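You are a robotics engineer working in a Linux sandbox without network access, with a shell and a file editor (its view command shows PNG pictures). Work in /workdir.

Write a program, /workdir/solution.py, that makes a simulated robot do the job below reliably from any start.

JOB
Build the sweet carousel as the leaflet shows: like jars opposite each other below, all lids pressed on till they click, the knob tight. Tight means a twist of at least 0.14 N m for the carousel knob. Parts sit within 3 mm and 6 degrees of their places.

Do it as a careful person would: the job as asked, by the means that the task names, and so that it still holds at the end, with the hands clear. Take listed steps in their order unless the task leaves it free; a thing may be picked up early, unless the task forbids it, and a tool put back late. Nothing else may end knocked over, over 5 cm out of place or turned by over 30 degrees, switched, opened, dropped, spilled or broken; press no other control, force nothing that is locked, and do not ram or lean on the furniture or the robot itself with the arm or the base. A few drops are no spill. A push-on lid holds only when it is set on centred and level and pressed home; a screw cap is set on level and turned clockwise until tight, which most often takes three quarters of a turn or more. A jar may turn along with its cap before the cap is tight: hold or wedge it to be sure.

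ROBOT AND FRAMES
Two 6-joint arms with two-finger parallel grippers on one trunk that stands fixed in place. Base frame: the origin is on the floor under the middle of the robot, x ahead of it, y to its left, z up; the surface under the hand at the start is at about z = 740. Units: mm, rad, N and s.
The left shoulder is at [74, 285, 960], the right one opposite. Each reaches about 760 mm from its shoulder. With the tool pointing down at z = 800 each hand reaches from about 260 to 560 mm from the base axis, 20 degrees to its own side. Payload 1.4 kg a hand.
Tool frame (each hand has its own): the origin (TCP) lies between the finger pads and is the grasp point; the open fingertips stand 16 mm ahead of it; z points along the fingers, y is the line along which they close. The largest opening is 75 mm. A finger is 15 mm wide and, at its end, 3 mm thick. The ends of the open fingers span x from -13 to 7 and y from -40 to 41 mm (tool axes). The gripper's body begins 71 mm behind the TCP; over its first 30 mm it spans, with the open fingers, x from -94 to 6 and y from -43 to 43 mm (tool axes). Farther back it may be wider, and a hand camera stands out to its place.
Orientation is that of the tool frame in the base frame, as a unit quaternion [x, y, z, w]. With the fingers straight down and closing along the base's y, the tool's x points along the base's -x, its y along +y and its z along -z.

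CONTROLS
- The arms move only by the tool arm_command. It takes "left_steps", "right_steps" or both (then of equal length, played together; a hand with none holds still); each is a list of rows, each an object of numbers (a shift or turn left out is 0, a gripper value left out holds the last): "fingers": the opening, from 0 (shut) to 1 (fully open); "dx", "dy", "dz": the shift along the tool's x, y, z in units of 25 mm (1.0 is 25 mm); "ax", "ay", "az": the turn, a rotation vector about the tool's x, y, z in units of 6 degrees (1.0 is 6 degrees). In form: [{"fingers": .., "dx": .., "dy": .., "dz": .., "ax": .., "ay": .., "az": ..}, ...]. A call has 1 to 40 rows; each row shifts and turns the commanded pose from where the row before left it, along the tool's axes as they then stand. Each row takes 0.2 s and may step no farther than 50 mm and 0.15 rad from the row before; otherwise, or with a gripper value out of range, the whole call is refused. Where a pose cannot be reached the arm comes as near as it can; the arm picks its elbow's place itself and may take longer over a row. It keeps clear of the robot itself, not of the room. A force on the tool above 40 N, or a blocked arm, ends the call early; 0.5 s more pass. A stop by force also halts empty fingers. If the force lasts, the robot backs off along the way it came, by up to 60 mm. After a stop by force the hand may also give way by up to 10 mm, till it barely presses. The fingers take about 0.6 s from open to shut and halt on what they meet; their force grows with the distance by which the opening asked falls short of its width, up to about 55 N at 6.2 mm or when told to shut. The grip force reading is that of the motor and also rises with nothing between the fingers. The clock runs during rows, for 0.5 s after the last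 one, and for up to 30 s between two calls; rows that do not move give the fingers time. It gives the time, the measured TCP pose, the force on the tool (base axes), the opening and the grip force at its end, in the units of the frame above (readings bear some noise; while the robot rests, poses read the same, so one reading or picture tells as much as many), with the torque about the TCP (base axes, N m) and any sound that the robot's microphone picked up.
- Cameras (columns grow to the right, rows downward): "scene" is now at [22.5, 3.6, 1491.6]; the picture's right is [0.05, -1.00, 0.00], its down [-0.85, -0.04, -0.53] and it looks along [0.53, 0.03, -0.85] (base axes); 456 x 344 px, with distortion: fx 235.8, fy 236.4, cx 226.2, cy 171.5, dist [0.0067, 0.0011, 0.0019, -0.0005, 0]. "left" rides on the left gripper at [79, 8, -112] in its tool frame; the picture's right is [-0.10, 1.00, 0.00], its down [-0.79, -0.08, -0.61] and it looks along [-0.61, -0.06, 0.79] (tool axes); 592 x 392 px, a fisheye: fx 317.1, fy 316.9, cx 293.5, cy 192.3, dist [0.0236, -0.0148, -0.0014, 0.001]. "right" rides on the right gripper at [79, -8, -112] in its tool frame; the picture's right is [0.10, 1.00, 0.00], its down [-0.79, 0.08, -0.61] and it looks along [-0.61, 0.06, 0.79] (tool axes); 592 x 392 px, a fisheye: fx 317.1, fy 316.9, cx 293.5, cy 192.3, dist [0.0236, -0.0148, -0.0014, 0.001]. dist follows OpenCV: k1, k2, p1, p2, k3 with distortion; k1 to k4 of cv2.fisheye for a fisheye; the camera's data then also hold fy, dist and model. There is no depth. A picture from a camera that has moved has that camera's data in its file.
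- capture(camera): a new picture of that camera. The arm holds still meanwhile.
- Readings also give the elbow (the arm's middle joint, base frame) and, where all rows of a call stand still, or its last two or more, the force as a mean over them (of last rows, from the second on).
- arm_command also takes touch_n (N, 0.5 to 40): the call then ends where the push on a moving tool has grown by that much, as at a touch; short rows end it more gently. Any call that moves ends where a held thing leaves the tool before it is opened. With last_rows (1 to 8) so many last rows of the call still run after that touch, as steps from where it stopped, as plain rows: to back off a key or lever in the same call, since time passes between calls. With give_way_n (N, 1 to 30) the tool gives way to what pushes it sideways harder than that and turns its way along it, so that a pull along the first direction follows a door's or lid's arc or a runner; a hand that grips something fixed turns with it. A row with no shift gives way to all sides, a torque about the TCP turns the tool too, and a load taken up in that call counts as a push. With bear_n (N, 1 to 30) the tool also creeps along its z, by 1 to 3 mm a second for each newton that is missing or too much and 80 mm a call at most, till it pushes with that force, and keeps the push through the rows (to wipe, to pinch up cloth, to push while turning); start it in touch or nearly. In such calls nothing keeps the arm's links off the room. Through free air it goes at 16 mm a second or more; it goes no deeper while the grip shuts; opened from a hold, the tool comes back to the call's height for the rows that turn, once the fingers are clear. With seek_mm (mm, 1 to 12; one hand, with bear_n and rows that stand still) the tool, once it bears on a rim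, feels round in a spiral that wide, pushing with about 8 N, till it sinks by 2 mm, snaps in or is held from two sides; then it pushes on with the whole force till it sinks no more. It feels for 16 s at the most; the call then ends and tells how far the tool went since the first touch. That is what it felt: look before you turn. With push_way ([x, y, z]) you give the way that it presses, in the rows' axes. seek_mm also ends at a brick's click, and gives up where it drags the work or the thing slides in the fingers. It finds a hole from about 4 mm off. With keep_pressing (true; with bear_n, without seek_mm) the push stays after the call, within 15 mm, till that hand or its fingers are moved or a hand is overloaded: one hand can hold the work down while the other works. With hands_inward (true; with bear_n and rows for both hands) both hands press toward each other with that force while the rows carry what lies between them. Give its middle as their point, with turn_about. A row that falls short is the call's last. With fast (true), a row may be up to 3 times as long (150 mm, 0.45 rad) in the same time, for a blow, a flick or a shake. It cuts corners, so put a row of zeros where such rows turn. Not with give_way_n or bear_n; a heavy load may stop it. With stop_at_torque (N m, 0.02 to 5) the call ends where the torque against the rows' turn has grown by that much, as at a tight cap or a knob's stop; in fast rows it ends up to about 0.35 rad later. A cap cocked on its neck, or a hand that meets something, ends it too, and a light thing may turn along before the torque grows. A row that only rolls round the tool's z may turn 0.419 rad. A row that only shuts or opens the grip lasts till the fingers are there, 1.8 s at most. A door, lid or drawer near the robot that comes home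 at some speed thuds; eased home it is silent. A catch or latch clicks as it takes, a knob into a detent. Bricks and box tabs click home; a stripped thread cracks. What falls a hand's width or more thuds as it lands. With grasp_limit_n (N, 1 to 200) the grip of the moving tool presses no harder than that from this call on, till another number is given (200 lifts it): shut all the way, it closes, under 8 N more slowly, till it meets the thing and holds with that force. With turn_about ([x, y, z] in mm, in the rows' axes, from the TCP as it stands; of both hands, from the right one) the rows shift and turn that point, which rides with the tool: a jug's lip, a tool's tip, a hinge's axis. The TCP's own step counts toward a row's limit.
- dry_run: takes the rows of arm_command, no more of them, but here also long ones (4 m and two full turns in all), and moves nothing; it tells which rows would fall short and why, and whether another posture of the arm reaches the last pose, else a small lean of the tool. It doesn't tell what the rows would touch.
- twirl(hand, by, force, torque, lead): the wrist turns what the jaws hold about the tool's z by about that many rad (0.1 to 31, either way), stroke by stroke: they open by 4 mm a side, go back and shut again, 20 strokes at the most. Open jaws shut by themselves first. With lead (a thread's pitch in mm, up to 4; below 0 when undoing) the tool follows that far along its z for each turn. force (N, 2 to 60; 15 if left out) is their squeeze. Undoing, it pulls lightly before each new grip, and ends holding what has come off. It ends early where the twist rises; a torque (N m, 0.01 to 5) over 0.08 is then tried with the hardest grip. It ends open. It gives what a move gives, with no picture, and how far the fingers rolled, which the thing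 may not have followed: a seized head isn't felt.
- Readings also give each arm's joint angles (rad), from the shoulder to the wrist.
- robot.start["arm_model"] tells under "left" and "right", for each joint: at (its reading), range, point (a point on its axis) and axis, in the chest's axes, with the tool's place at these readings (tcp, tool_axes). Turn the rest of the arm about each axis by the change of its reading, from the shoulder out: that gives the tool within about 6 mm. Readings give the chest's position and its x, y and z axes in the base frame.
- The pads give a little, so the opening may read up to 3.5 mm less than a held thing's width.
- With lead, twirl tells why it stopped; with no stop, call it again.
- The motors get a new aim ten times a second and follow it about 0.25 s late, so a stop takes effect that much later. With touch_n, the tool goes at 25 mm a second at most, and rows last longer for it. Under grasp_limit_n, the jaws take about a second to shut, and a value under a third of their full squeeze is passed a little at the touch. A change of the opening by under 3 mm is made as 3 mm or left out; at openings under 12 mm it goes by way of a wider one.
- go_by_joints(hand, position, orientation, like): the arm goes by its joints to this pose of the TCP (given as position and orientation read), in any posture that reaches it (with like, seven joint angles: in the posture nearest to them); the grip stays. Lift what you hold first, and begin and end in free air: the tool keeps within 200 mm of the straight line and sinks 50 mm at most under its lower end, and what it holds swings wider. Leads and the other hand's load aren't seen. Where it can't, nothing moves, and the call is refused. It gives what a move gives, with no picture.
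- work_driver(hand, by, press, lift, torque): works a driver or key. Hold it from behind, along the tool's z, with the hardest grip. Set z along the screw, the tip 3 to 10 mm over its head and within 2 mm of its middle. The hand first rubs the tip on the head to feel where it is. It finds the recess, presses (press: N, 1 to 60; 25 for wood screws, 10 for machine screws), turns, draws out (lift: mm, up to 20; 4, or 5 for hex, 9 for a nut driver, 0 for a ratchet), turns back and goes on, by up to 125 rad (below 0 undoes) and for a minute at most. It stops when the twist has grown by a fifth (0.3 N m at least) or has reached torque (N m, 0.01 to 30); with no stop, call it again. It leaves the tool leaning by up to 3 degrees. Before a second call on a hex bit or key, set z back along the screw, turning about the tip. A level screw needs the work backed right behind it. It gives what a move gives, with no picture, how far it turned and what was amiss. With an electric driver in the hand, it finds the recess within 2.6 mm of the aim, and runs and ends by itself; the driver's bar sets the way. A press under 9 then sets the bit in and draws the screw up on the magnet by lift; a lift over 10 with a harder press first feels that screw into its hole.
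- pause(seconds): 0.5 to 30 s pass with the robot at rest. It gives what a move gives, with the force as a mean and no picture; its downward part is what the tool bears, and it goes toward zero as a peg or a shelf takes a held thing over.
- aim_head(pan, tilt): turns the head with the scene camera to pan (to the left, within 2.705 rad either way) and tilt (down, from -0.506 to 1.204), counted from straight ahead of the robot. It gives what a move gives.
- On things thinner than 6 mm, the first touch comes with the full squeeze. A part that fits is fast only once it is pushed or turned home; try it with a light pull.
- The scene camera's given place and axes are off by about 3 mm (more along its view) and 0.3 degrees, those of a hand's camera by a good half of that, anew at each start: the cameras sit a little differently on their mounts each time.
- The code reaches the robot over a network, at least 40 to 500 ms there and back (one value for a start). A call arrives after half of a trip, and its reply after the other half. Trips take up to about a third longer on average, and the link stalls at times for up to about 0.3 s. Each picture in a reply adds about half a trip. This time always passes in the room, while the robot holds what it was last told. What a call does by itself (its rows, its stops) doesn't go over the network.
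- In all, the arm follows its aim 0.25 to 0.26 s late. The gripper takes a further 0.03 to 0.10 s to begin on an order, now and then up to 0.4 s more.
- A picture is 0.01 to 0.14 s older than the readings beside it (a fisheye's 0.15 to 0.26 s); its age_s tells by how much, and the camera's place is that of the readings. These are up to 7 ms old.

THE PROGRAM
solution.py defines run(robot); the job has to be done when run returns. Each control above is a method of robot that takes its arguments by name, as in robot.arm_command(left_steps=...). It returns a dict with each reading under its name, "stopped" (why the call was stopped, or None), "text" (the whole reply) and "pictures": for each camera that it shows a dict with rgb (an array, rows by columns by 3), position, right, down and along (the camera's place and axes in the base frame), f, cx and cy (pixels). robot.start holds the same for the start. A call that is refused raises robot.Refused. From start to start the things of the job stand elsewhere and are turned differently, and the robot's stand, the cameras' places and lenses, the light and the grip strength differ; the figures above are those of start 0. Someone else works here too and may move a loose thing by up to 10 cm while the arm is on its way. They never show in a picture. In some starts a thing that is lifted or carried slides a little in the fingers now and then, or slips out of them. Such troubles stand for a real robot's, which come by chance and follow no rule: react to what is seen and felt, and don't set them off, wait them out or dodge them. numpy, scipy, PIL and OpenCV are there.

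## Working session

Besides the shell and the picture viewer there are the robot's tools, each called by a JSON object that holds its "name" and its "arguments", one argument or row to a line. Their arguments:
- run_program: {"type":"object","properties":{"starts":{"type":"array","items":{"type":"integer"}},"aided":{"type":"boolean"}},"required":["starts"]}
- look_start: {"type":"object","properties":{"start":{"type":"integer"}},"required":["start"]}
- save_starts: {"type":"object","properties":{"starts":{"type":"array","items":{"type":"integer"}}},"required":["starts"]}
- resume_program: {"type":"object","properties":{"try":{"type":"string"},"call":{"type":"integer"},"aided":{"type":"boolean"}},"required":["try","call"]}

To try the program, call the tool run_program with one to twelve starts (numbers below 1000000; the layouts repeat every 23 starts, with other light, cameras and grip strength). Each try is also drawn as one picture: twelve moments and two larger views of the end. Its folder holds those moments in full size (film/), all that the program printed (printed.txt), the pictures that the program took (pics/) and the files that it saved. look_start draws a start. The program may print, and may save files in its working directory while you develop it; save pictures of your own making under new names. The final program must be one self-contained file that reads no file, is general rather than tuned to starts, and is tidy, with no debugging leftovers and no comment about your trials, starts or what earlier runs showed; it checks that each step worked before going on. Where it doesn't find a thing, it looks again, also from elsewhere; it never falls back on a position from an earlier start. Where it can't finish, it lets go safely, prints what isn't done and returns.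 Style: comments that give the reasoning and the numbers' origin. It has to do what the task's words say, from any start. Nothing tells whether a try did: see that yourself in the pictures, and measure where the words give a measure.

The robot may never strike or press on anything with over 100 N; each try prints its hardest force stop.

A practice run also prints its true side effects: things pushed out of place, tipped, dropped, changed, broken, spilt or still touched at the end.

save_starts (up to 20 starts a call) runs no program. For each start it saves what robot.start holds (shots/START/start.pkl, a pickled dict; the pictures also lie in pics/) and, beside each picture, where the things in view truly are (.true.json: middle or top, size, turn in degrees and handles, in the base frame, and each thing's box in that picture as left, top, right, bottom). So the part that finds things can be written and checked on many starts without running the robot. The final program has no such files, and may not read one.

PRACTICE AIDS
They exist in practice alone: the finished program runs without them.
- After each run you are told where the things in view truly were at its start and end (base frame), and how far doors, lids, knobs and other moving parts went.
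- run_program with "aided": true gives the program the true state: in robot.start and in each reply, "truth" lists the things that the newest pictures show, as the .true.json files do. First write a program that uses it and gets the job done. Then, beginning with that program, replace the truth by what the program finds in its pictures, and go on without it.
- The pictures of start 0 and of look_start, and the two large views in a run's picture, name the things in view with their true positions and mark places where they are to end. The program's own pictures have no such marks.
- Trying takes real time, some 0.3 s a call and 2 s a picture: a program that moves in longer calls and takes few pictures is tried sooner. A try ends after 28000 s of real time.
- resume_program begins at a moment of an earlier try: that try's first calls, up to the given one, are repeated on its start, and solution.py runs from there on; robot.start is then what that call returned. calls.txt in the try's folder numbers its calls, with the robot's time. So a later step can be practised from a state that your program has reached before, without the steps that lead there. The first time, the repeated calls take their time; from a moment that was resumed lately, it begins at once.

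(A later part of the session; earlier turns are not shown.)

```bash
cd /workdir && cat src/h_job.py
```

```text
# ---------------------------------------------------------------- the job

# How far the hand may lean. Tipped backward, it lifts its camera over the robot's plate, for parts that stand by it.
EASY_LEANS = np.array([32, 38, 44, 50, 53, 56]) * DEG
LEANS = np.r_[EASY_LEANS, np.array([25, 60, 15, 64, 68, 0, -15]) * DEG, STRETCH]
LIDS = ("white lid", "blue lid")
HEMMED_IN = 2.5         # the strain of a pick with about 5 mm to spare
# Heights above the foot's underside: the top of the threaded stud, and the spindle's shoulder below it.
STUD_TOP, SHOULDER = 221.0, 208.0
# The knob rests 4 mm down on the stud and is tight with its underside about on the shoulder.
KNOB_REST, KNOB_PITCH = STUD_TOP - 4, 1.25
POCKET_FLOOR, POCKET_DEPTH = 3.0, 7.0
LID_DEPTH = 7.6         # how far a lid comes down over its jar: 7 mm when set on, 8.3 when pressed home
TIPS_APART = 14.0       # the opening for pressing with both fingertips


class Job(Hands):
    def fitted(self, *names):
        return [part for name in names for part in self.world.named(name) if part.fitted]

    def facing(self, arm, tier, place):
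        """The turn of a tier that brings this place on it to the side nearest the arm."""
        return wrap(bearing(shoulder(arm.hand) - tier.place()) - bearing(place - tier.place()))

    def far_round(self, arm, tier, place):
        """A cost for working far round a tier, where the spindle and the jars get between the camera and the place."""
        return (self.facing(arm, tier, place) / (100 * DEG)) ** 4

    @staticmethod
    def bother(angle):
        """What turning a tier by this angle costs, on the scale of the planner's strain."""
        return 1 + .4 * abs(angle) if angle else 0

    # -- from the table into a seat

    def settings(self, arm, part, seats):
        """For each lean, the best (cost, seat, turn of its tier) for this arm to set such a part into."""
        options = {lean: [] for lean in LEANS}
        tier, ways = seats[0].tier(), [(seats, 0)]
        if tier:
            seat = min(seats, key=lambda seat: abs(self.facing(arm, tier, seat.place())))
            if abs(self.facing(arm, tier, seat.place())) > 20 * DEG:
                ways.append(([seat], self.facing(arm, tier, seat.place())))
        for some, angle in ways:
            with (tier or part).turned(angle):
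                planner = self.planner(arm)
                for seat, lean in itertools.product(some, LEANS):
                    strain = planner.setting(part, usual_hold(part.kind, lean), seat)[0]
                    strain += self.far_round(arm, tier, seat.place()) if tier else 0
                    options[lean].append((strain + self.bother(angle), seat, angle))
        return {lean: cheapest(options[lean]) for lean in LEANS}

    def plans(self, parts, seats):
        """Ways to get on with these like parts, each a cost and an action with its arguments."""
        picks, sets = {}, {}
        for arm in self.arms:
            planner = self.planner(arm)
            for lean, setting in self.settings(arm, parts[0], seats).items():
                # At a middling lean the hand's camera sees both the sides and the tops of things.
                unease = ((lean - 38 * DEG) / (35 * DEG)) ** 2
                picks[arm, lean] = cheapest((planner.pick(part, lean)[0] + unease + part.grudge(arm, lean), part)
                                            for part in parts)
                sets[arm, lean] = setting[0] + unease, *setting[1:]
        for (arm, lean), (cost, part) in picks.items():
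            more, seat, angle = sets[arm, lean]
            action = (self.turn_tier, seat.tier(), angle) if angle else (self.bring, arm, part, lean, seat)
            yield cost + more, *action
        # A part that no single hold can bring to its seat is first stood where a better hold can be had.
        giver = min(picks, key=lambda key: picks[key][0])
        taker = min((key for key in sets if 0 < key[1] <= 50 * DEG), key=lambda key: sets[key][0])
        yield picks[giver][0] + sets[taker][0] + 2.5, self.hand_on, picks[giver][1], *giver, *taker

    def advance(self, seats):
        """Does the next thing toward fitting one more part. seats lists, for each kind, the seats that it may take."""
        self.find(seats)
        for part in self.world.parts:
            if part.fallen() and part.origin:
                # A closer look may show that it hasn't fallen after all.
                return self.find([part.name])
            if part.fallen():
                return self.stand_up(part) if part.lies() else self.lay_down(part)
        if any(self.make_room(part) for part in self.movable() if part.name not in seats):
            return
        waiting = [part for name in seats for part in self.world.named(name) if not part.fitted]
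        # A part that sits badly blocks its seat, so it is set anew first.
        waiting = [part for part in waiting if part.seat] or waiting
        kinds = {part.name: [other for other in waiting if other.name == part.name] for part in waiting}
        cost, action, *arguments = cheapest(plan for name in kinds for plan in self.plans(kinds[name], seats[name]))
        if cost < np.inf:
            action(*arguments)
        elif not self.clear_way(waiting[0]):
            self.peek(self.nearest_arms(waiting[0].place())[0], waiting[0].place())
            raise Trouble(f"no arm can bring the {waiting[0].name} to its place")

    def movable(self):
        """The parts that may be stood elsewhere on the table for a while; four attempts are the most for each."""
        return [part for part in self.world.on_table() if part.kind.grip and not part.fallen() and part.moves < 4]

    def easiest_pick(self, part, *until, gone=()):
        """The least strain of taking a part, with the heading, the arm and the lean for it."""
        return cheapest((*planner.pick(part, lean, gone=gone), planner.arm, lean)
                        for planner in (self.planner(arm, *until) for arm in self.arms) for lean in LEANS)

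    def make_room(self, part):
        """Moves a part that is wanted later, if the growing carousel would hem it in. True if something was moved."""
        later = [self.planner(arm, part.name) for arm in self.nearest_arms(part.place())]
        if any(planner.pick(part, lean)[0] < HEMMED_IN for lean in LEANS for planner in later):
            return False
        now, later = self.easiest_pick(part)[0], self.easiest_pick(part, part.name)[0]
        return self.move_aside(part) if now + 1 < later else later == np.inf and self.clear_way(part)

    def clear_way(self, part):
        """Moves the neighbour that is most in the way of taking a part, if it is the neighbours that prevent it."""
        others = [other for other in self.movable() if other is not part]
        strain, heading, arm, lean = self.easiest_pick(part, gone=others)
        if strain + 1 >= self.easiest_pick(part)[0]:
            return False
        return self.unblock(arm, grasp_pose(part.place(), part.kind, heading, lean), part.kind, others)

    def unblock(self, arm, T, kind, others):
        """Moves the one of these parts that is most in the way of the hand at T."""
        hand = as_blobs(np.vstack(arm.balls(T, open_width(kind))))
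        other = min(others, key=lambda other: gaps(hand, np.array(part_blobs(other, other.pose()))).min())
        return self.move_aside(other, hand[hand[:, 2] - hand[:, 5] < CLUTTER_TOP + 10])

    def move_aside(self, part, shunned=()):
        strain, _, arm, lean = self.easiest_pick(part)
        if strain < np.inf:
            self.hand_on(part, arm, lean, self.nearest_arms(self.world.named("foot")[0].place())[0], 38 * DEG, shunned)
        return strain < np.inf

    def hand_on(self, part, arm, lean, taker, its_lean, shunned=()):
        part.moves += 1
        seat = self.free_spot(arm, part, usual_hold(part.kind, lean), 0.0, taker, its_lean, shunned)
        if seat is None:
            part.attempts.append((arm, lean))
            raise Trouble(f"there is no free spot for the {part.name}")
        self.bring(arm, part, lean, seat)

    def bring(self, arm, part, lean, seat):
        part.attempts.append((arm, lean))
        heading = self.planner(arm).pick(part, lean)[1]
        # A tier is heavy for its narrow hub. At full stretch the pads meet a part short of its middle, where a hard
        # grip would squeeze it away.
        force = 200 if part.kind.pockets else 15 if lean == STRETCH else 35
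        if self.take(arm, part, lambda: grasp_pose(part.place(), part.kind, heading, lean), force):
            self.deliver(arm, part, seat)

    def deliver(self, arm, part, seat):
        arm.last_lid = part if part.name in LIDS and seat.host else None
        for tries_left in (2, 1, 0):
            try:
                self.lower(arm, seat)
                if part.name == "knob" and seat.host:
                    self.start_thread(arm, seat)
                break
            except Trouble as trouble:
                holds = self.still_holds(arm)
                # What slips out right over its seat has most likely dropped into it.
                if not holds and seat.host and apart(part.place(), seat.place()) < 5:
                    break
                if not holds or not tries_left:
                    raise
                print(f"Once more, as {trouble}.")
        self.let_go(arm, seat)
        if seat.host:
            self.confirm(arm, part)

    # -- standing up what has fallen over

    def side_grasps(self, part, gone=()):
        """The hand takes a lying part lengthwise, and stands it up by changing its own lean. The ways to do so, best
        first, each (cost, arm, lean with the part upright, tool pose in the part's frame, tip at letting go)."""
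        kind, lying, ways = part.kind, tilt(part.pose()), []
        # A squat jar tipped by 25 degrees falls onto its bottom; its limit is 42. The other parts must stand straight.
        most_tip = (25 if kind.glass else 4) * DEG
        # The camera must clear the table: see grasp_pose.
        most_lean = 60 * DEG + np.arcsin((kind.grip[2] - 30) / 156)
        leans, rolls = np.arange(-30, 61, 6) * DEG, np.arange(-30, 31, 15) * DEG
        for arm in self.arms:
            planner = self.planner(arm)
            for end, lean, roll in itertools.product((1, -1), leans, rolls):
                upright = lean + end * lying
                grasp = frame(R=turn(2, roll + np.pi * (end < 0))) @ invert(side_hold(kind, upright))
                T = part.pose() @ grasp
                cost = planner.strain([T, hovering(kind, T)], (open_width(kind), 0), touched=(part, "table"), gone=gone)
                if cost == np.inf or arm.lowest(T, open_width(kind)) < TABLE + 1:
                    continue
                cost += (roll / (25 * DEG)) ** 2 + part.grudge(arm, upright)
                tip = np.clip(upright - np.clip(upright, 0, most_lean), -most_tip, most_tip)
                if -40 * DEG < upright - tip < most_lean + DEG:
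                    unease = (tip / most_tip) ** 2 + (min(upright - tip, 0) / (25 * DEG)) ** 2
                    ways.append((cost + unease, arm, upright, grasp, tip))
                # Failing that, it is laid down again where the arm is more nimble.
                ways.append((cost + 15 + (lean / (40 * DEG) - .6) ** 2, arm, upright, grasp, end * lying))
        return sorted(ways, key=lambda way: way[0])

    def stand_up(self, part):
        hopeless = set()
        for _, arm, lean, grasp, tip in self.side_grasps(part):
            seat = (arm, lean, tip) not in hopeless and self.free_spot(arm, part, side_hold(part.kind, lean), tip)
            if seat:
                part.attempts.append((arm, lean))
                if self.take(arm, part, lambda: part.pose() @ grasp):
                    self.deliver(arm, part, seat)
                return
            hopeless.add((arm, lean, tip))
        others = self.movable()
        if not any(self.unblock(arm, part.pose() @ grasp, part.kind, others)
                   for _, arm, _, grasp, _ in self.side_grasps(part, others)[:5] if others):
            raise Trouble(f"no arm can pick the fallen {part.name} up")

    def lay_down(self, part):
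        """The wrist can't turn a part right over near the table, so one that stands on its head is first laid down.
        That leaves the hand tipped backward, the less so the more it leaned."""
        picks = [(self.planner(arm).pick(part, lean)[0] + part.grudge(arm, lean) - 3 * lean, arm, lean)
                 for arm in self.arms for lean in EASY_LEANS[2:]]
        for cost, arm, lean in sorted(picks, key=lambda pick: pick[0]):
            seat = cost < np.inf and self.free_spot(arm, part, usual_hold(part.kind, lean), 80 * DEG)
            if seat:
                return self.bring(arm, part, lean, seat)
        if not self.clear_way(part) and not self.move_aside(part):
            raise Trouble(f"no arm can pick the upturned {part.name} up")

    # -- turning a tier

    def turn_tier(self, tier, angle):
        """Turns a tier toward this angle by leading one of its jars round; a fingertip on the plate would slip."""

        def heading(arm, jar):
            # Halfway between the arm's own plane and facing the spindle.
            own = bearing(jar.place() - shoulder(arm.hand))
            return own + wrap(bearing(tier.place() - jar.place()) - own) / 2

        def at(arm, jar, lean, turned=0.0):
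            with tier.turned(turned):
                return grasp_pose(jar.place(), jar.kind, heading(arm, jar), lean)

        jars, options = [part for part in self.world.parts if part.parent is tier and part.fitted], [(np.inf,)]
        for arm in self.arms:
            worst = dict.fromkeys(itertools.product(jars, EASY_LEANS), 0)
            for share in np.linspace(0, 1, 6):
                with tier.turned(share * angle):
                    planner = self.planner(arm)
                    for jar, lean in worst:
                        T = at(arm, jar, lean)
                        strain = planner.strain([T, hovering(jar.kind, T)], open_width(jar.kind), touched=(jar, tier))
                        worst[jar, lean] = max(worst[jar, lean], strain + self.far_round(arm, tier, jar.place()))
                options += [(strain + 3 * (1 - share), arm, *how, share * angle)
                            for how, strain in worst.items() if share > .3]
        strain, *how = cheapest(options)
        if strain == np.inf:
            raise Trouble(f"no arm can turn the {tier.name}")
        arm, jar, lean, angle = how
        if not self.reach(arm, jar, partial(at, arm, jar, lean)):
            return
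        self.pinch(arm, jar, 15)
        hold = invert(arm.pose()) @ jar.pose()
        try:
            arm.follow([at(arm, jar, lean, u * angle) for u in pace(abs(angle) / .2)], free=False, rest=2)
        finally:
            before, after = (bearing(place - tier.place()) for place in (jar.place(), (arm.pose() @ hold)[:3, 3]))
            tier.spin_by(after - before, 0)
            self.world.jostle(jar, spun=15)
            arm.grip(open_width(jar.kind, 7))
            self.withdraw(arm, jar, tier)
        self.confirm(arm, jar)

    def learn_spin(self, arm, tier):
        if tier.spin_unknown():
            self.world.look("scene")
        for aside in (0, .6, -.6):
            if tier.spin_unknown():
                self.peek(arm, tier.place(), 280, 45 * DEG, aside)
        if tier.spin_unknown():
            raise Trouble(f"can't see how the {tier.name} is turned")

    # -- pressing a lid home

    def pressing_pose(self, arm, lid, lean, height=0):
        top = apply(lid.pose(), [0, 0, lid.kind.height])
        return fingertip_pose(top + height * UP, bearing(top - shoulder(arm.hand)), lean)

    def pressings(self, lid):
        """Ways to press a lid, each (cost, turn of its tier, arm, lean, lid). An upright, near hand pushes hardest."""
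        tier = lid.seat.tier()
        for arm in self.arms:
            facing = self.facing(arm, tier, lid.place())
            for angle in (0, facing) if abs(facing) > 15 * DEG else (0,):
                with tier.turned(angle):
                    planner = self.planner(arm)
                    poses = {lean: [self.pressing_pose(arm, lid, lean, height) for height in (-5, 25)]
                             for lean in np.arange(5, 41, 5) * DEG}
                for lean, (low, high) in poses.items():
                    # Lids click at up to 18 N. Off to the side, the push also turns the tier.
                    weak = max(0, 23 + 3 * lid.failures - arm.strength(low)) / 3
                    aside = ((facing - angle) / (55 * DEG / (1 + lid.failures))) ** 4
                    strain = planner.strain([low, high], TIPS_APART, touched=lid.chain()[:2])
                    yield strain + weak + aside + self.bother(angle), angle, arm, lean, lid

    def press(self, arm, lean, lid):
        self.travel(arm, self.pressing_pose(arm, lid, lean, 25), TIPS_APART)
        self.world.belief.loosen(lid, play(1, 1, 1.5))
        self.confirm(arm, lid)
        self.travel(arm, self.pressing_pose(arm, lid, lean, 25), TIPS_APART)
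        touch, force, arm.last_lid = self.pressing_pose(arm, lid, lean), 6, lid
        try:
            # A light push first tips the tier as far as it goes. Each harder one starts from where the arm's links
            # have given way to.
            down = arm.eased(lambda u: shifted(touch, 25 * (1 - u) * UP), 12)
            arm.follow(down + [touch] * 3, free=False, push=[0] * len(down) + [2, 4, force])
            touch = arm.pose()
            for more in np.unique(np.minimum([17, 21, 25, 29], arm.strength(touch))):
                arm.follow([shifted(touch, (arm.pose() - touch)[2, 3] * UP)] * 4, free=False,
                           push=np.linspace(force, more, 5)[1:], rest=2)
                force = more
                if lid.clicked:
                    break
            arm.follow([touch] * 5, free=False, push=np.linspace(force, 0, 6)[1:], rest=0)
        except Trouble as trouble:
            print(f"Pressing ended early, as {trouble}.")
        self.world.jostle(lid, spun=15)
        self.withdraw(arm, *lid.chain()[:2])
        self.world.belief.loosen(lid, play(1, 1, 1.5))
        self.confirm(arm, lid)
        lid.fast = lid.clicked
        if not lid.fast:
            lid.failures += 1
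            # After two presses without a click it is lifted off and set on anew.
            lid.fitted = lid.failures % 2 == 1
            raise Trouble(f"the {lid.name} did not click at {force:.0f} N")

    # -- screwing the knob on
    # The hand can't point straight down at that height, so it leans and swings about the spindle instead of rolling.

    def start_thread(self, arm, seat):
        """Turns the knob a little while it is still held, so that its thread bites before the fingers open."""
        planner, hold, heading = self.planner(arm), arm.held.local, heading_of(arm.pose())

        def at(angle):
            return tool_for(hold, seat.place() - 4 * UP, heading - angle)

        angle = next((angle for angle in np.arange(60, 20, -10) * DEG
                      if planner.strain([at(angle)], arm.opening, touched=(seat.host,)) < 2), 20 * DEG)
        arm.follow([at(u * angle) for u in pace(angle / .09)], free=False)

    def swings(self, knob):
        """Ways to work the knob, each (cost, arm, lean, how far the hand can swing to either side)."""
        for arm in self.arms:
            planner, own = self.planner(arm), bearing(knob.place() - shoulder(arm.hand))
            for lean, span in itertools.product(np.arange(30, 61, 6) * DEG, np.arange(20, 61, 10) * DEG):
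                poses = [grasp_pose(knob.place(), knob.kind, own + u * span, lean) for u in (1, -1, 0)]
                yield planner.strain(poses, open_width(knob.kind, 6), touched=knob.chain()) + 2 / span, arm, lean, span

    def screw(self):
        """Step: turns the knob clockwise, stroke by stroke, till the pads slip on it."""
        if not self.stack("knob", KNOB_REST):
            return False
        world, knob = self.world, self.fitted("knob")[0]
        if knob.fast:
            return True
        cost, arm, lean, span = cheapest(self.swings(knob))
        if cost == np.inf:
            raise Trouble("no arm can turn the knob")
        own, opening = bearing(knob.place() - shoulder(arm.hand)), open_width(knob.kind, 6)
        sink = KNOB_PITCH * span / np.pi

        def at(angle, height=0):
            return grasp_pose(knob.place() + height * UP, knob.kind, own + angle, lean)

        self.travel(arm, shifted(at(span, 25), -15 * ray(own + span)), opening)
        world.look(arm.hand)
        arm.move(at(span))
        firm = 0
        try:
            # Half as many strokes again as the thread's length calls for.
            for stroke in range(int(1.5 * (KNOB_REST - SHOULDER) / sink) + 4):
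                self.pinch(arm, knob, 45)
                # The stroke ends before it has slowed down, as the twist in the pads relaxes within a second.
                poses = [at(span * (1 - 2 * u), -1 - sink * u) for u in pace(2 * span / .13)[:-3]]
                reply = arm.follow(poses, free=False, rest=0)
                # Turning freely, the joints' friction reads as up to 0.1 N m; at 45 N the pads slip at about 0.3.
                firm = firm + 1 if reply[arm.hand + "_moment"][2] > .22 else 0
                knob.local[2, 3] = max(SHOULDER + .5, knob.local[2, 3] - sink * (firm == 0))
                world.belief.loosen(knob, play(0, .5))
                # After the last stroke the hand swings back only halfway, where it has most room to leave.
                back = span if firm == 2 else 2 * span
                arm.follow([at(u * back - span) for u in pace(back / .145)], opening)
                if firm == 2:
                    break
                if stroke % 6 == 5:
                    world.look(arm.hand)
        finally:
            arm.grip(opening)
            self.withdraw(arm, knob)
        knob.seat = knob.seat._replace(spot=np.array([0, 0, SHOULDER + 1]))
        world.belief.loosen(knob, play(.5, 2.5, 1.5))
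        world.jostle(self.fitted("small tier")[0], spun=15)
        if firm < 2:
            raise Trouble("the knob turns without getting tight")
        self.confirm(arm, knob)
        knob.fast = True
        return True

    # -- the steps: each call does one more thing, and tells whether the step is complete

    def stack(self, name, height):
        """Step: threads a part onto the spindle, to rest with its underside at this height."""
        if not self.fitted(name):
            self.find(["foot"])
            catches = tuple(edge - height for edge in (STUD_TOP, SHOULDER) if edge > height)
            # The holes are up to 0.4 mm wider than the spindle, which lets a tier lean by a few degrees.
            loose = play(.5, .6, 2.5) if KINDS[name].pockets else play(.3, .4, .7)
            self.advance({name: [Seat(self.world.named("foot")[0], np.array([0, 0, height]), catches, loose)]})
        return bool(self.fitted(name))

    def fill(self, tier_name, *names):
        """Step: stands jars in a tier's pockets. With two kinds, those alike go opposite each other."""
        tier = self.fitted(tier_name)[0]
        pockets = [Seat(tier, np.r_[place, POCKET_FLOOR], (POCKET_DEPTH,), play(.7, .4, .7))
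                   for place in tier.kind.pockets]
        filled = {i: jar.name for i, pocket in enumerate(pockets) for jar in self.fitted(*names)
                  if np.array_equal(jar.seat.spot, pocket.spot)}
        if len(filled) < len(pockets):
            self.learn_spin(self.nearest_arms(tier.place())[0], tier)
            self.advance({name: [pocket for i, pocket in enumerate(pockets) if i not in filled
                                 and all((other == name) == ((i - k) % len(names) == 0) for k, other in filled.items())]
                          for name in names if len(self.fitted(name)) < KINDS[name].count})
        return len(filled) == len(pockets)

    def cap(self, name, *jar_names):
        """Step: sets a lid on each jar and presses it till it clicks. The tier is turned only when nothing is handy."""
        jars, lids = self.fitted(*jar_names), self.fitted(name)
        bare = [jar for jar in jars if not any(lid.parent is jar for lid in lids)]
        if not bare and all(lid.fast for lid in lids):
            return True
        tier = jars[0].parent
        self.learn_spin(self.nearest_arms(tier.place())[0], tier)
        ways = [way for lid in lids if not lid.fast for way in self.pressings(lid)]
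        cost, angle, *how = cheapest(ways + [(1e9, 0)])
        if how and not angle:
            self.press(*how)
        elif bare:
            self.advance({name: [Seat(jar, (jar.kind.height - LID_DEPTH) * UP, (LID_DEPTH,), play(.3, .7, 1))
                                 for jar in bare]})
        elif how:
            self.turn_tier(tier, angle)
        else:
            raise Trouble(f"no arm can press the {name}")
        return False

    def persist(self, steps):
        """Works on the first of these steps that isn't complete, till all are. So a mishap to an earlier step is
        mended too. When the same trouble comes for the third time, the table is looked over afresh; at the sixth time
        it gives up."""
        troubles, times = [], 0
        for _ in range(60):
            try:
                self.empty_hands()
                if times == 3:
                    times = 0
                    self.look_afresh()
                if all(step(*arguments) for _, step, *arguments in steps):
                    return
            except (Trouble, self.robot.Refused) as trouble:
                troubles.append(str(trouble))
                times = troubles.count(str(trouble))
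                if times == 6:
                    raise Trouble(trouble)
                print(f"Trying again, as {trouble}.")
        raise Trouble("it does not get on")

    def finish(self):
        """Leaves nothing in the fingers, at the third attempt if need be, and both arms clear of the table."""
        for action, *arguments in 3 * [(self.empty_hands,)] + [(self.park, arm) for arm in self.arms]:
            try:
                action(*arguments)
            except (Trouble, self.robot.Refused) as trouble:
                print(f"While clearing the hands: {trouble}.")

    def steps(self):
        """The leaflet's steps; the foot already stands on the table. Each part rests on the one before it."""
        return [("the washer", self.stack, "washer", 35),
                ("the large tier", self.stack, "large tier", 43),
                ("the large jars", self.fill, "large tier", "grape jar", "lemon jar"),
                ("the white lids", self.cap, "white lid", "grape jar", "lemon jar"),
                ("the sleeve", self.stack, "sleeve", 73),
                ("the small tier", self.stack, "small tier", 148),
                ("the knob", self.screw),
                ("the mint jars", self.fill, "small tier", "mint jar"),
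                ("the blue lids", self.cap, "blue lid", "mint jar")]


def run(robot):
    job = Job(robot)
    steps, done = job.steps(), 0
    try:
        job.survey()
        for done, (what, *_) in enumerate(steps):
            job.persist(steps[:done + 1])
            print(f"Done: {what}.")
    except Exception as trouble:
        # Whatever has gone wrong, it is said what is left, and the hands are cleared.
        print(f"Giving up, as {trouble}. Not done: {', '.join(what for what, *_ in steps[done:])}.")
    finally:
        job.finish()
```

```bash
cd /workdir && cat src/a_base.py && cat build.sh tr.sh
```

```text
"""Builds the sweet carousel in the order of its leaflet.

The arms' readings are several millimetres and degrees off, while the holes leave well under a millimetre of play.
So one Kalman filter holds the errors of both arms and all cameras together with the pose of every part, and each
picture refines it through the parts' edges. Every step is planned from that filter and checked in a new picture.
Units are mm, rad and N; a pose is a 4x4 matrix in the base frame.
"""
import itertools
import re
from collections import namedtuple
from contextlib import contextmanager, suppress
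from functools import partial
from typing import NamedTuple

import cv2
import numpy as np
from scipy.spatial import ConvexHull
from scipy.spatial.transform import Rotation

TABLE = 740.0
UP = np.array([0.0, 0.0, 1.0])
DEG = np.pi / 180


class Trouble(Exception):
    """A step did not work; the text says what was seen or felt."""


# ---------------------------------------------------------------- geometry

def turn(axis, angle):
    """Rotation matrix about the x (0), y (1) or z (2) axis."""
    c, s = np.cos(angle), np.sin(angle)
    i, j = (axis + 1) % 3, (axis + 2) % 3
    R = np.eye(3)
    R[i, i], R[i, j], R[j, i], R[j, j] = c, -s, s, c
    return R


def frame(p=(0, 0, 0), R=None):
    T = np.eye(4)
    T[:3, 3] = p
    if R is not None:
        T[:3, :3] = R
    return T


def invert(T):
    return frame(-T[:3, 3] @ T[:3, :3], T[:3, :3].T)


def apply(T, points):
    return np.asarray(points, float) @ T[:3, :3].T + T[:3, 3]


def nudge(step):
    """The pose change for three shifts followed by a rotation vector."""
    return frame(step[:3], cv2.Rodrigues(np.array(step[3:], float))[0])


def rotvec(R):
    return Rotation.from_matrix(R).as_rotvec()


def adjoint(T):
    """Takes a small motion in the axes of T to the same motion about the base origin."""
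    A = np.zeros((6, 6))
    A[:3, :3] = A[3:, 3:] = T[:3, :3]
    A[:3, 3:] = np.cross(T[:3, 3], T[:3, :3].T).T
    return A


def shifted(T, by):
    return frame(T[:3, 3] + by, T[:3, :3])


def level(T):
    """T turned by the least angle that stands its z axis upright."""
    axis = np.cross(T[:3, 2], UP)
    return frame(T[:3, 3], nudge(np.r_[0, 0, 0, unit(axis) * tilt(T)])[:3, :3] @ T[:3, :3])


def tilt(T):
    return np.arccos(np.clip(T[2, 2], -1, 1))


def unit(v):
    return v / (np.linalg.norm(v, axis=-1, keepdims=True) + 1e-12)


def ray(angle):
    """Level unit vectors at these bearings."""
    return np.stack([np.cos(angle), np.sin(angle), np.zeros_like(angle, dtype=float)], -1)


def bearing(v):
    return np.arctan2(v[..., 1], v[..., 0])


def apart(a, b):
    return np.hypot(a[..., 0] - b[..., 0], a[..., 1] - b[..., 1])


def wrap(angle, period=2 * np.pi):
    return (angle + period / 2) % period - period / 2


def cheapest(options):
    """Of tuples that begin with a cost, the one with the least."""
    return min(options, key=lambda option: option[0])


def attitude(heading, lean):
    """Tool axes with the fingers closing level, tipped from straight down by lean toward the bearing heading."""
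    return turn(2, heading) @ turn(1, np.pi - lean)


# ---------------------------------------------------------------- kinematics
# The link lengths and joint ranges are those of robot.start["arm_model"]; the left arm mirrors the right one.

SIDE = {"left": -1, "right": 1}
UPPER_ARM, FOREARM, ELBOW_OFFSET, WRIST = 263.9, 244.7, 60.0, 71.8
FLANGE_TO_TCP = np.array([43.9, 0.0, 168.5])
Q_LOW = np.array([-2.58, -1.535, 0.035, -1.535, 0.035, -2.059])
Q_HIGH = np.array([3.02, 2.059, 3.054, 1.535, 3.106, 2.059])
# The front left top corner of the plate that carries the arms, measured in pictures and with dry runs.
PLATE = np.array([155.0, 445.0, 850.0])


def shoulder(hand):
    return np.array([60.0, -300.0 * SIDE[hand], 960.0])


def forward(hand, q):
    """The tool pose, and a point on each joint's axis with the direction of that axis."""
    m = SIDE[hand]
    R1 = turn(2, m * q[0])
    R2, R3, R4 = (R1 @ turn(1, a) for a in np.cumsum(q[1:4]))
    R5 = R4 @ turn(0, m * (q[4] - np.pi / 2))
    R6 = R5 @ turn(2, m * q[5])
    points = np.cumsum([shoulder(hand), 20.2 * R1[:, 0], UPPER_ARM * R2[:, 2],
                        R3 @ [-ELBOW_OFFSET, 0, FOREARM], WRIST * R4[:, 2], np.zeros(3)], 0)
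    axes = np.array([m * UP, R1[:, 1], R1[:, 1], R1[:, 1], m * R4[:, 0], m * R5[:, 2]])
    return frame(points[5] + R6 @ FLANGE_TO_TCP, R6), points, axes


def inverse(hand, T):
    """Joint angles with the elbow up; beyond the arm's length they give the stretched arm."""
    m = SIDE[hand]
    w = apply(T, -FLANGE_TO_TCP) - shoulder(hand)
    A = turn(2, -bearing(w)) @ T[:3, :3]
    pitch = np.arctan2(A[0, 2], A[2, 2]) % (2 * np.pi)
    r = np.hypot(w[0], w[1]) - 20.2 - WRIST * np.sin(pitch)
    z = w[2] - WRIST * np.cos(pitch)
    a, b = UPPER_ARM, np.hypot(ELBOW_OFFSET, FOREARM)
    bend = np.arccos(np.clip((r * r + z * z - a * a - b * b) / (2 * a * b), -1, 1))
    q2 = np.arctan2(r, z) - np.arctan2(b * np.sin(bend), a + b * np.cos(bend))
    q3 = bend + np.arctan2(ELBOW_OFFSET, FOREARM)
    return np.array([m * bearing(w), q2, q3, pitch - q2 - q3,
                     np.pi / 2 - m * np.arcsin(np.clip(A[1, 2], -1, 1)), m * np.arctan2(A[1, 0], A[1, 1])])


def joint_motions(points, axes):
    """How each joint moves the tool, as a motion about the base origin."""
    return np.vstack([np.cross(points, axes).T, axes.T])


def joint_torques(points, axes, at, force):
    """Torques (N m) that a force at a point puts on the joints."""
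    return (np.cross(at - points, force) * axes).sum(1) / 1000
#!/bin/bash
# build.sh [tail]: joins the modules; with a tail, the development harness is added
cd /workdir; cat src/*.py > solution.py
if [ -n "$1" ]; then cat dev/tap.py dev/xp.py dev/$1.py >> solution.py; fi
python -m py_compile solution.py && wc -l solution.py
#!/bin/bash
# tr.sh run from to : compact trace
f=$(ls -d /workdir/runs/$1*)/trace.txt
awk -v a=${2:-0} -v b=${3:-9999} '{n=substr($1,2)+0} n>=a&&n<=b' $f | grep -v LAYOUT | grep -v 'look [a-z]*  n' | sed 's/  */ /g; s/\[ /[/g; s/ \]/]/g' | cut -c1-150
```

```bash
cd /workdir && cat src/b_parts.py && cat dev/ecol.py dev/ei.py
```

```text
# ---------------------------------------------------------------- the parts of the kit
# Sizes were measured in close pictures. A part's own frame has its origin in the middle of its underside.

# An edge is a circle (or the pair of side lines of a cylinder) across which a mix of the colour channels falls.
MIXES = dict(light=(1 / 3, 1 / 3, 1 / 3), dark=(-1 / 3, -1 / 3, -1 / 3), red=(1, -1, 0), shade=(1, 0, 0),
             yellow=(.5, .5, -1), green=(-.5, 1, -.5), purple=(0, -1, 1), blue=(-1, 0, 1), brass=(.2, .6, -1.1),
             either=(0, 0, 0))
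Edge = namedtuple("Edge", "form mix radius z z_top middle", defaults=(0.0, (0.0, 0.0)))


class Kind(NamedTuple):
    count: int
    solids: list            # cylinders (radius, bottom, top), from the bottom up
    edges: list             # the first three serve to find it
    grip: tuple             # the radius where it is taken, and the fingertips' usual and greatest height
    patch: tuple            # radius and height of a spot that shows its colour
    tint: tuple             # that spot's hues (degrees), least saturation and brightness range, against the table top
    weight: float
    pockets: tuple = ()     # their places on a tier
    toppled: tuple = ()     # the tilt at which it comes to lie if it falls over, give or take (degrees)
    glass: tuple = ()       # a jar's faint edges

    @property
    def radius(self):
        return self.solids[0][0]

    @property
    def height(self):
        return self.solids[-1][2]


def tier(radius, hub_top, pockets, circle, pocket_radius, grip_height, weight):
    places = [circle * ray(2 * np.pi * i / pockets)[:2] for i in range(pockets)]
    edges = [Edge("top", "red", radius, 10), Edge("bottom", "red", radius, 0), Edge("hole", "shade", 5.1, hub_top)]
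    edges += [Edge("hole", "shade", pocket_radius, 9.4, middle=place) for place in places]
    return Kind(1, [(radius, 0, 10), (13, 10, hub_top)], edges, (13, grip_height, hub_top - 12), (30, 10),
                (335, 375, .4, .6, 3), weight, places)


def jar(count, mix, hues, radius, height, label, weight):
    edges = [Edge("low", mix, radius, label[0]), Edge("high", mix, radius, label[1]),
             Edge("sides", mix, radius, *label)]
    glass = [Edge("bottom", "either", radius - 1, 0), Edge("sides", "either", radius - 8, height - 10, height),
             Edge("top", "either", radius - 8, height)]
    return Kind(count, [(radius, 0, height - 11), (radius - 6, height - 11, height)], edges,
                (radius, .45 * height, height - 22), (radius, np.mean(label)), (*hues, .2, .5, 3.5), weight,
                toppled=(90, 1), glass=glass)


def disc(mix, radius, height):
    return [Edge("top", mix, radius, height), Edge("bottom", mix, radius, 0), Edge("sides", mix, radius, 0, height)]


# In the order of the leaflet.
KINDS = {
    "foot": Kind(1, [(75, 0, 10), (13, 10, 35), (5, 35, 221)],
                 [Edge("top", "dark", 73.95, 8.4), Edge("bottom", "dark", 73.95, 0),
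                  Edge("sides", "either", 5, 120, 205), Edge("sides", "either", 4, 207, 221)],
                 None, (50, 10), (0, 360, 0, .2, .95), 0),
    "washer": Kind(1, [(16, 0, 8)],
                   disc("light", 15.9, 8) + [Edge("crease", "light", 16.1, 8), Edge("hole", "light", 5.4, 8)],
                   (16, 1.5, 3), (11, 8), (0, 360, 0, 1.5, 9), 0.1),
    "large tier": tier(97.6, 30, 4, 64.0, 28.2, 13, 2.6),
    "grape jar": jar(2, "purple", (240, 290), 27, 69, (21.7, 40.7), 1.15),
    "lemon jar": jar(2, "yellow", (42, 75), 27, 69, (21.7, 40.7), 1.15),
    "white lid": Kind(4, [(22, 0, 15)],
                      [Edge("top", "light", 21.35, 15), Edge("crease", "light", 21.9, 13.8),
                       Edge("bottom", "light", 22, 0), Edge("sides", "light", 22, 0, 14)],
                      (22, 3, 10), (0, 15), (0, 360, 0, 1.5, 9), 0.1),
    "sleeve": Kind(1, [(11, 0, 75)],
                   [Edge("rim", "light", 11, 75), Edge("hole", "light", 5.3, 75),
                    Edge("sides", "either", 11, 0, 75), Edge("bottom", "either", 11, 0), Edge("top", "either", 11, 75)],
                   (11, 45, 60), (8, 75), (0, 360, 0, .9, 9), 0.5, toppled=(90, 1)),
    "small tier": tier(81.8, 60, 3, 53.1, 24.2, 30, 2.0),
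    "knob": Kind(1, [(8.3, 0, 17), (13.5, 17, 32)],
                 [Edge("dome", "brass", 13.3, 28.7, 33.3), Edge("sides", "brass", 13.7, 17.5, 28),
                  Edge("bottom", "brass", 8.5, 0), Edge("sides", "brass", 8.7, 0, 14)],
                 (13.5, 15, 24), (5, 28), (25, 60, .4, .4, 4), 0.5, toppled=(80, 7)),
    "mint jar": jar(3, "green", (115, 170), 23, 57, (17.4, 32.7), 0.7),
    "blue lid": Kind(3, [(19, 0, 14.5)], disc("blue", 18.6, 14.4), (19, 3, 10), (0, 14.4), (205, 238, .35, .8, 5), 0.1),
}
# The knob is top-heavy, so after a tumble it may stand on its head. It is then taken for a part of another shape.
UPTURNED = {
    "knob": KINDS["knob"]._replace(
        solids=[(13.5, 0, 15), (8.3, 15, 32)], grip=(13.5, 3, 8), patch=(13.3, 8),
        edges=[Edge("top", "brass", 8.6, 32), Edge("bottom", "brass", 13.5, 2.5),
               Edge("sides", "brass", 13.7, 2.5, 13.5), Edge("top", "brass", 13.9, 14.3),
               Edge("sides", "brass", 8.7, 23, 32), Edge("hole", "light", 4.4, 32)]),
}

Outline = namedtuple("Outline", "points along outward mix length edge")


def outline(edges, eye):
    """Points on these edges of a part that show from the place eye, all in the part's own frame."""
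    pieces = []
    for index, edge in enumerate(edges):
        if edge.form == "sides":
            n = max(2, int((edge.z_top - edge.z) / 5))
            graze = np.arccos(min(1, edge.radius / (np.hypot(eye[0], eye[1]) + 1e-9)))
            out = np.repeat(ray(bearing(eye) + np.array([graze, -graze])), n, 0)
            points = edge.radius * out + np.outer(np.tile(np.linspace(edge.z, edge.z_top, n + 2)[1:-1], 2), UP)
            along, shows, length = 0 * out + UP, np.full(2 * n, graze > 1), (edge.z_top - edge.z) / (n + 1)
        else:
            n = int(np.clip(1.6 * edge.radius, 14, 90))
            out = ray(2 * np.pi * (np.arange(n) + .5) / n)
            points = edge.radius * out + [*edge.middle, edge.z]
            along, length = np.cross(UP, out), 2 * np.pi * edge.radius / n
            view = unit(eye - points)
            side, face = (view * out).sum(1), view[:, 2]
            if edge.form == "dome":
                # The silhouette of a flattened half ball climbs its far side until the surface faces across the view.
                rise = np.arctan2(-side * (edge.z_top - edge.z), face * edge.radius)[:, None]
                points = edge.radius * np.cos(rise) * out + (edge.z + (edge.z_top - edge.z) * np.sin(rise)) * UP
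            # A rim is a silhouette where just one of the two surfaces that meet in it faces the camera.
            shows, out = {"top": ((side * face < 0) & (abs(side) > .05), out + UP),
                          "bottom": ((side * face > 0) & (abs(side) > .12), out - UP),
                          "dome": ((side < -.1) & (face > .05), out + UP),
                          "crease": ((side > .2) & (face > .15), out),
                          "rim": (face > .25, out),
                          "hole": (face > .25, -out),
                          "low": (side > .2, 0 * out - UP),
                          "high": (side > .2, 0 * out + UP)}[edge.form]
        k = shows.sum()
        pieces.append((points[shows], along[shows], out[shows], np.tile(np.float32(MIXES[edge.mix]), (k, 1)),
                       np.full(k, length), np.full(k, index)))
    return Outline(*map(np.concatenate, zip(*pieces)))


def moved(line, T):
    R = T[:3, :3]
    return line._replace(points=apply(T, line.points), along=line.along @ R.T, outward=line.outward @ R.T)


def tipped(kind, angle):
    """The pose of a part that touches the table, tipped toward x by this angle, in a frame under its coloured part."""
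    depth = max(radius * abs(np.sin(angle)) - z * np.cos(angle) for radius, *ends in kind.solids for z in ends)
    return frame([-min(kind.patch[1], .75 * kind.height) * np.sin(angle), 0, depth], turn(1, angle))


def end_for_end(kind, T):
    """The pose of a lying part after half a turn on the table about its coloured part."""
    stance = tipped(kind, tilt(T))
    return T @ invert(stance) @ frame(R=turn(2, np.pi)) @ stance


# ---------------------------------------------------------------- what is believed, and how firmly

class Belief:
    """An error-state Kalman filter. Each owner holds its own best values and takes corrections through correct()."""

    def __init__(self):
        self.cov = np.zeros((0, 0))
        self.owners = []

    def add(self, owner, spread):
        n, k = len(self.cov), len(spread)
        self.cov = np.pad(self.cov, (0, k))
        self.owners.append(owner)
        owner.states = slice(n, n + k)
        self.loosen(owner, spread)

    def loosen(self, owner, spread):
        self.cov[owner.states, owner.states] += np.diag(np.square(spread))

    def replace(self, states, mapping):
        """The errors of these states become the given linear mapping of all errors."""
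        self.cov[states] = mapping @ self.cov
        self.cov[:, states] = self.cov @ mapping.T

    def learn(self, mapping, information, pull):
        """Takes in a measurement of mapping @ errors; pull is its information times the measured value."""
        spread = self.cov @ mapping.T
        gain = spread @ np.linalg.inv(np.eye(len(pull)) + information @ mapping @ spread)
        self.cov -= gain @ information @ spread.T
        self.cov = (self.cov + self.cov.T) / 2
        change = gain @ pull
        for owner in self.owners:
            owner.correct(change[owner.states])


class Node:
    """A frame that hangs on a parent (None: on the base frame), with six errors along and about its own axes."""

    def __init__(self, belief, parent, local, spread):
        self.belief, self.parent, self.local = belief, parent, local
        belief.add(self, spread)

    def pose(self):
        return self.parent.pose() @ self.local if self.parent else self.local

    def place(self):
        return self.pose()[:3, 3]

    def motion(self):
        """How each error moves this frame, as a motion about the base origin."""
        J = self.parent.motion() if self.parent else np.zeros((6, len(self.belief.cov)))
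        J[:, self.states] += adjoint(self.pose())
        return J

    def motion_against(self, other):
        """How each error moves this frame against another one, in this frame's axes."""
        return adjoint(invert(self.pose())) @ (self.motion() - (other.motion() if other else 0))

    def correct(self, change):
        self.local = self.local @ nudge(change)

    def hang(self, parent, pose, kept, spread):
        """Hangs the frame on a new parent at this pose. kept (6x6) says which of its errors remain."""
        mapping = kept @ self.motion_against(parent)
        self.parent, self.local = parent, invert(parent.pose()) @ pose if parent else pose
        self.belief.replace(self.states, mapping)
        self.belief.loosen(self, spread)

    def reset(self, parent, local, spread):
        """Hangs the frame on a parent anew and forgets what was known of it."""
        self.hang(parent, parent.pose() @ local if parent else local, np.zeros((6, 6)), spread)


def play(across, up=0.0, tipped=0.0, spun=0.0):
    """The spread of a part's six errors, from mm and degrees."""
    return np.array([across, across, up, tipped * DEG, tipped * DEG, spun * DEG])


class Seat(namedtuple("Seat", "host spot catches play tip aside", defaults=(0.0, 0.0))):
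    """A place for a part. spot: where its underside ends, in the frame of the host (None: on the table).
    catches: the heights above that at which it can catch on its way down. play: how loosely it sits there.
    tip: how far the part is still tipped away from the wrist when it is let go. aside: the heading wished for the
    hand, counted from the arm's own plane."""

    def place(self):
        return apply(self.host.pose(), self.spot) if self.host else np.array(self.spot)

    def tier(self):
        """The tier that the seat turns with, if any."""
        return self.host and next((part for part in self.host.chain() if part.kind.pockets), None)


class Part(Node):
    def __init__(self, belief, name):
        super().__init__(belief, None, np.eye(4), np.zeros(6))
        self.name, self.kind = name, KINDS[name]
        self.sighting = None    # how it matched the newest picture; None if it was hidden there
        self.credit = 0         # recent pictures that showed it on the table, less those that did not
        self.origin = None      # its find (kind, camera, pose), till a second picture has shown it
        self.lost = False       # clearly missing from where it was believed to be
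        self.way_round = 0.0    # for a lying part, the evidence that its top is at the end where it is believed to be
        self.seat = None        # where it was last let go
        self.fitted = False     # seen to sit properly in its seat on the carousel
        self.clicked = False    # a lid that was heard to click on its jar
        self.fast = False       # a lid that is pressed home, or the knob when it is tight
        self.attempts = []      # the arm and the lean of each attempt to bring it somewhere
        self.moves = 0          # attempts to stand it elsewhere on the table
        self.failures = 0       # attempts to make it fast that did not work

    def chain(self):
        """This part and those that bear it, from the top down."""
        return [self] + (self.parent.chain() if isinstance(self.parent, Part) else [])

    def middle(self):
        return apply(self.pose(), [0, 0, self.kind.height / 2])

    def lies(self):
        return self.parent is None and tilt(self.local) > 45 * DEG

    def fallen(self):
        return not self.lost and (self.lies() or self.kind is UPTURNED.get(self.name))

    def table_play(self, across):
        """The spread of its errors after a shift on the table. The x axis of a lying part points down."""
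        return np.array([0, 1, 1, DEG, 0, 0]) * across if self.lies() else play(across)

    def grudge(self, arm, lean):
        """A cost for taking it as before, so that an attempt that did not work is varied."""
        return sum(.4 + .4 * (lean == earlier) for taker, earlier in self.attempts if taker is arm)

    def settle(self, slack=0):
        """Expects the part in its seat again, as loosely as it sits there and by this slack more."""
        host, pose = self.seat.host, self.pose()
        spin = turn(2, bearing((invert(host.pose()) @ pose if host else pose)[:3, 0]))
        spot = self.seat.spot if host else [*pose[:2, 3], TABLE]
        self.reset(host, frame(spot, spin), self.seat.play + slack)

    def spin_unknown(self):
        last = self.states.stop - 1
        return len(self.kind.pockets) > 0 and self.belief.cov[last, last] > (6 * DEG) ** 2

    def spin_by(self, angle, doubt):
        """The part has turned about its axis by this angle, give or take so many degrees."""
        kept = np.diag([1, 1, 1, 1, 1, 0]) @ adjoint(frame(R=turn(2, -angle)))
        self.hang(self.parent, self.pose() @ frame(R=turn(2, angle)), kept, play(0, spun=doubt))

    @contextmanager
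    def turned(self, angle):
        """Imagines the part, and all that it carries, turned by this angle for a moment."""
        local = self.local
        self.local = local @ frame(R=turn(2, angle))
        try:
            yield
        finally:
            self.local = local
# collects, for each start, the survey's pictures with calibrated camera poses, the parts' places and the easels found
import sys
exec(open('/workdir/dev/replay.py').read())
World.look=_look
class TAP:
    say=staticmethod(lambda *a:0)
class Stub:
    def __init__(s,start): s.start=start; s.r=None
    def capture(s,**k): return s.r
    def pause(s,**k): return s.last
for run in sys.argv[1:]:
    if os.path.exists("/workdir/v/ec_%03d.pkl"%int(run.split("start")[1])): continue
    L=pickle.load(open(f'/workdir/runs/{run}/log.pkl','rb')); R=Stub(L[0][2]); w=World(R); shots=[]; first=None
    for n,k,r in L[1:22]:
        if n in('arm_command','pause'):
            R.last=r
            for a in w.arms.values(): a.read(r)
        if n=='capture':
            c=k['camera']; R.r=r
            if first is None:
                if c!='scene': break
                first=w.shoot(c),r['pictures'][c]; w.note_easels(first[0])
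            elif c=='scene': continue
            shot=w.look(c)
            if c!='scene': shots.append((c,r['pictures'][c],shot.blocked,shot.camera.pose()))
            if len(shots)==4: break
    if first is None: builtins.print(run,'no'); continue
    w.note_easels(first[0])
    out=dict(run=run,middle=w.middle,easels=w.easels,parts=[(p.name,p.place(),p.origin is None) for p in w.parts if not p.lost],
        shots=[('scene',first[1],first[0].blocked,w.scene.pose())]+shots)
    pickle.dump(out,open('/workdir/v/ec_%03d.pkl'%int(run.split('start')[1]),'wb')); builtins.print(run[4:],len(out['shots']),len(out['parts']),end='; ',flush=True)
exec(open('/workdir/dev/ev.py').read())
import time
KS=[int(f[-7:-4]) for f in sorted(glob.glob('/workdir/v/ec_*.pkl'))]
GT=pickle.load(open('/workdir/v/egt.pkl','rb')); OUT={}
for k in KS[int(sys.argv[1])::2]:
    d=load(k); t=time.time(); OUT[k]=[find_easels(d['S'][:n],d['middle']) for n in (1,5)],next(p for n,p,_ in d['parts'] if n=='foot')
    e=[[(apart(T[:3,3],G[:3,3]),abs(wrap(bearing(T[:3,0])-bearing(G[:3,0])))/DEG) for T,G in zip(r,GT[k])] for r in OUT[k][0]]
    if np.max(np.array(e)*[1,5])>14: print(k,np.round(e).ravel(),'%.1fs'%(time.time()-t),flush=True)
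pickle.dump(OUT,open('/workdir/v/ei%s.pkl'%sys.argv[1],'wb'))
```

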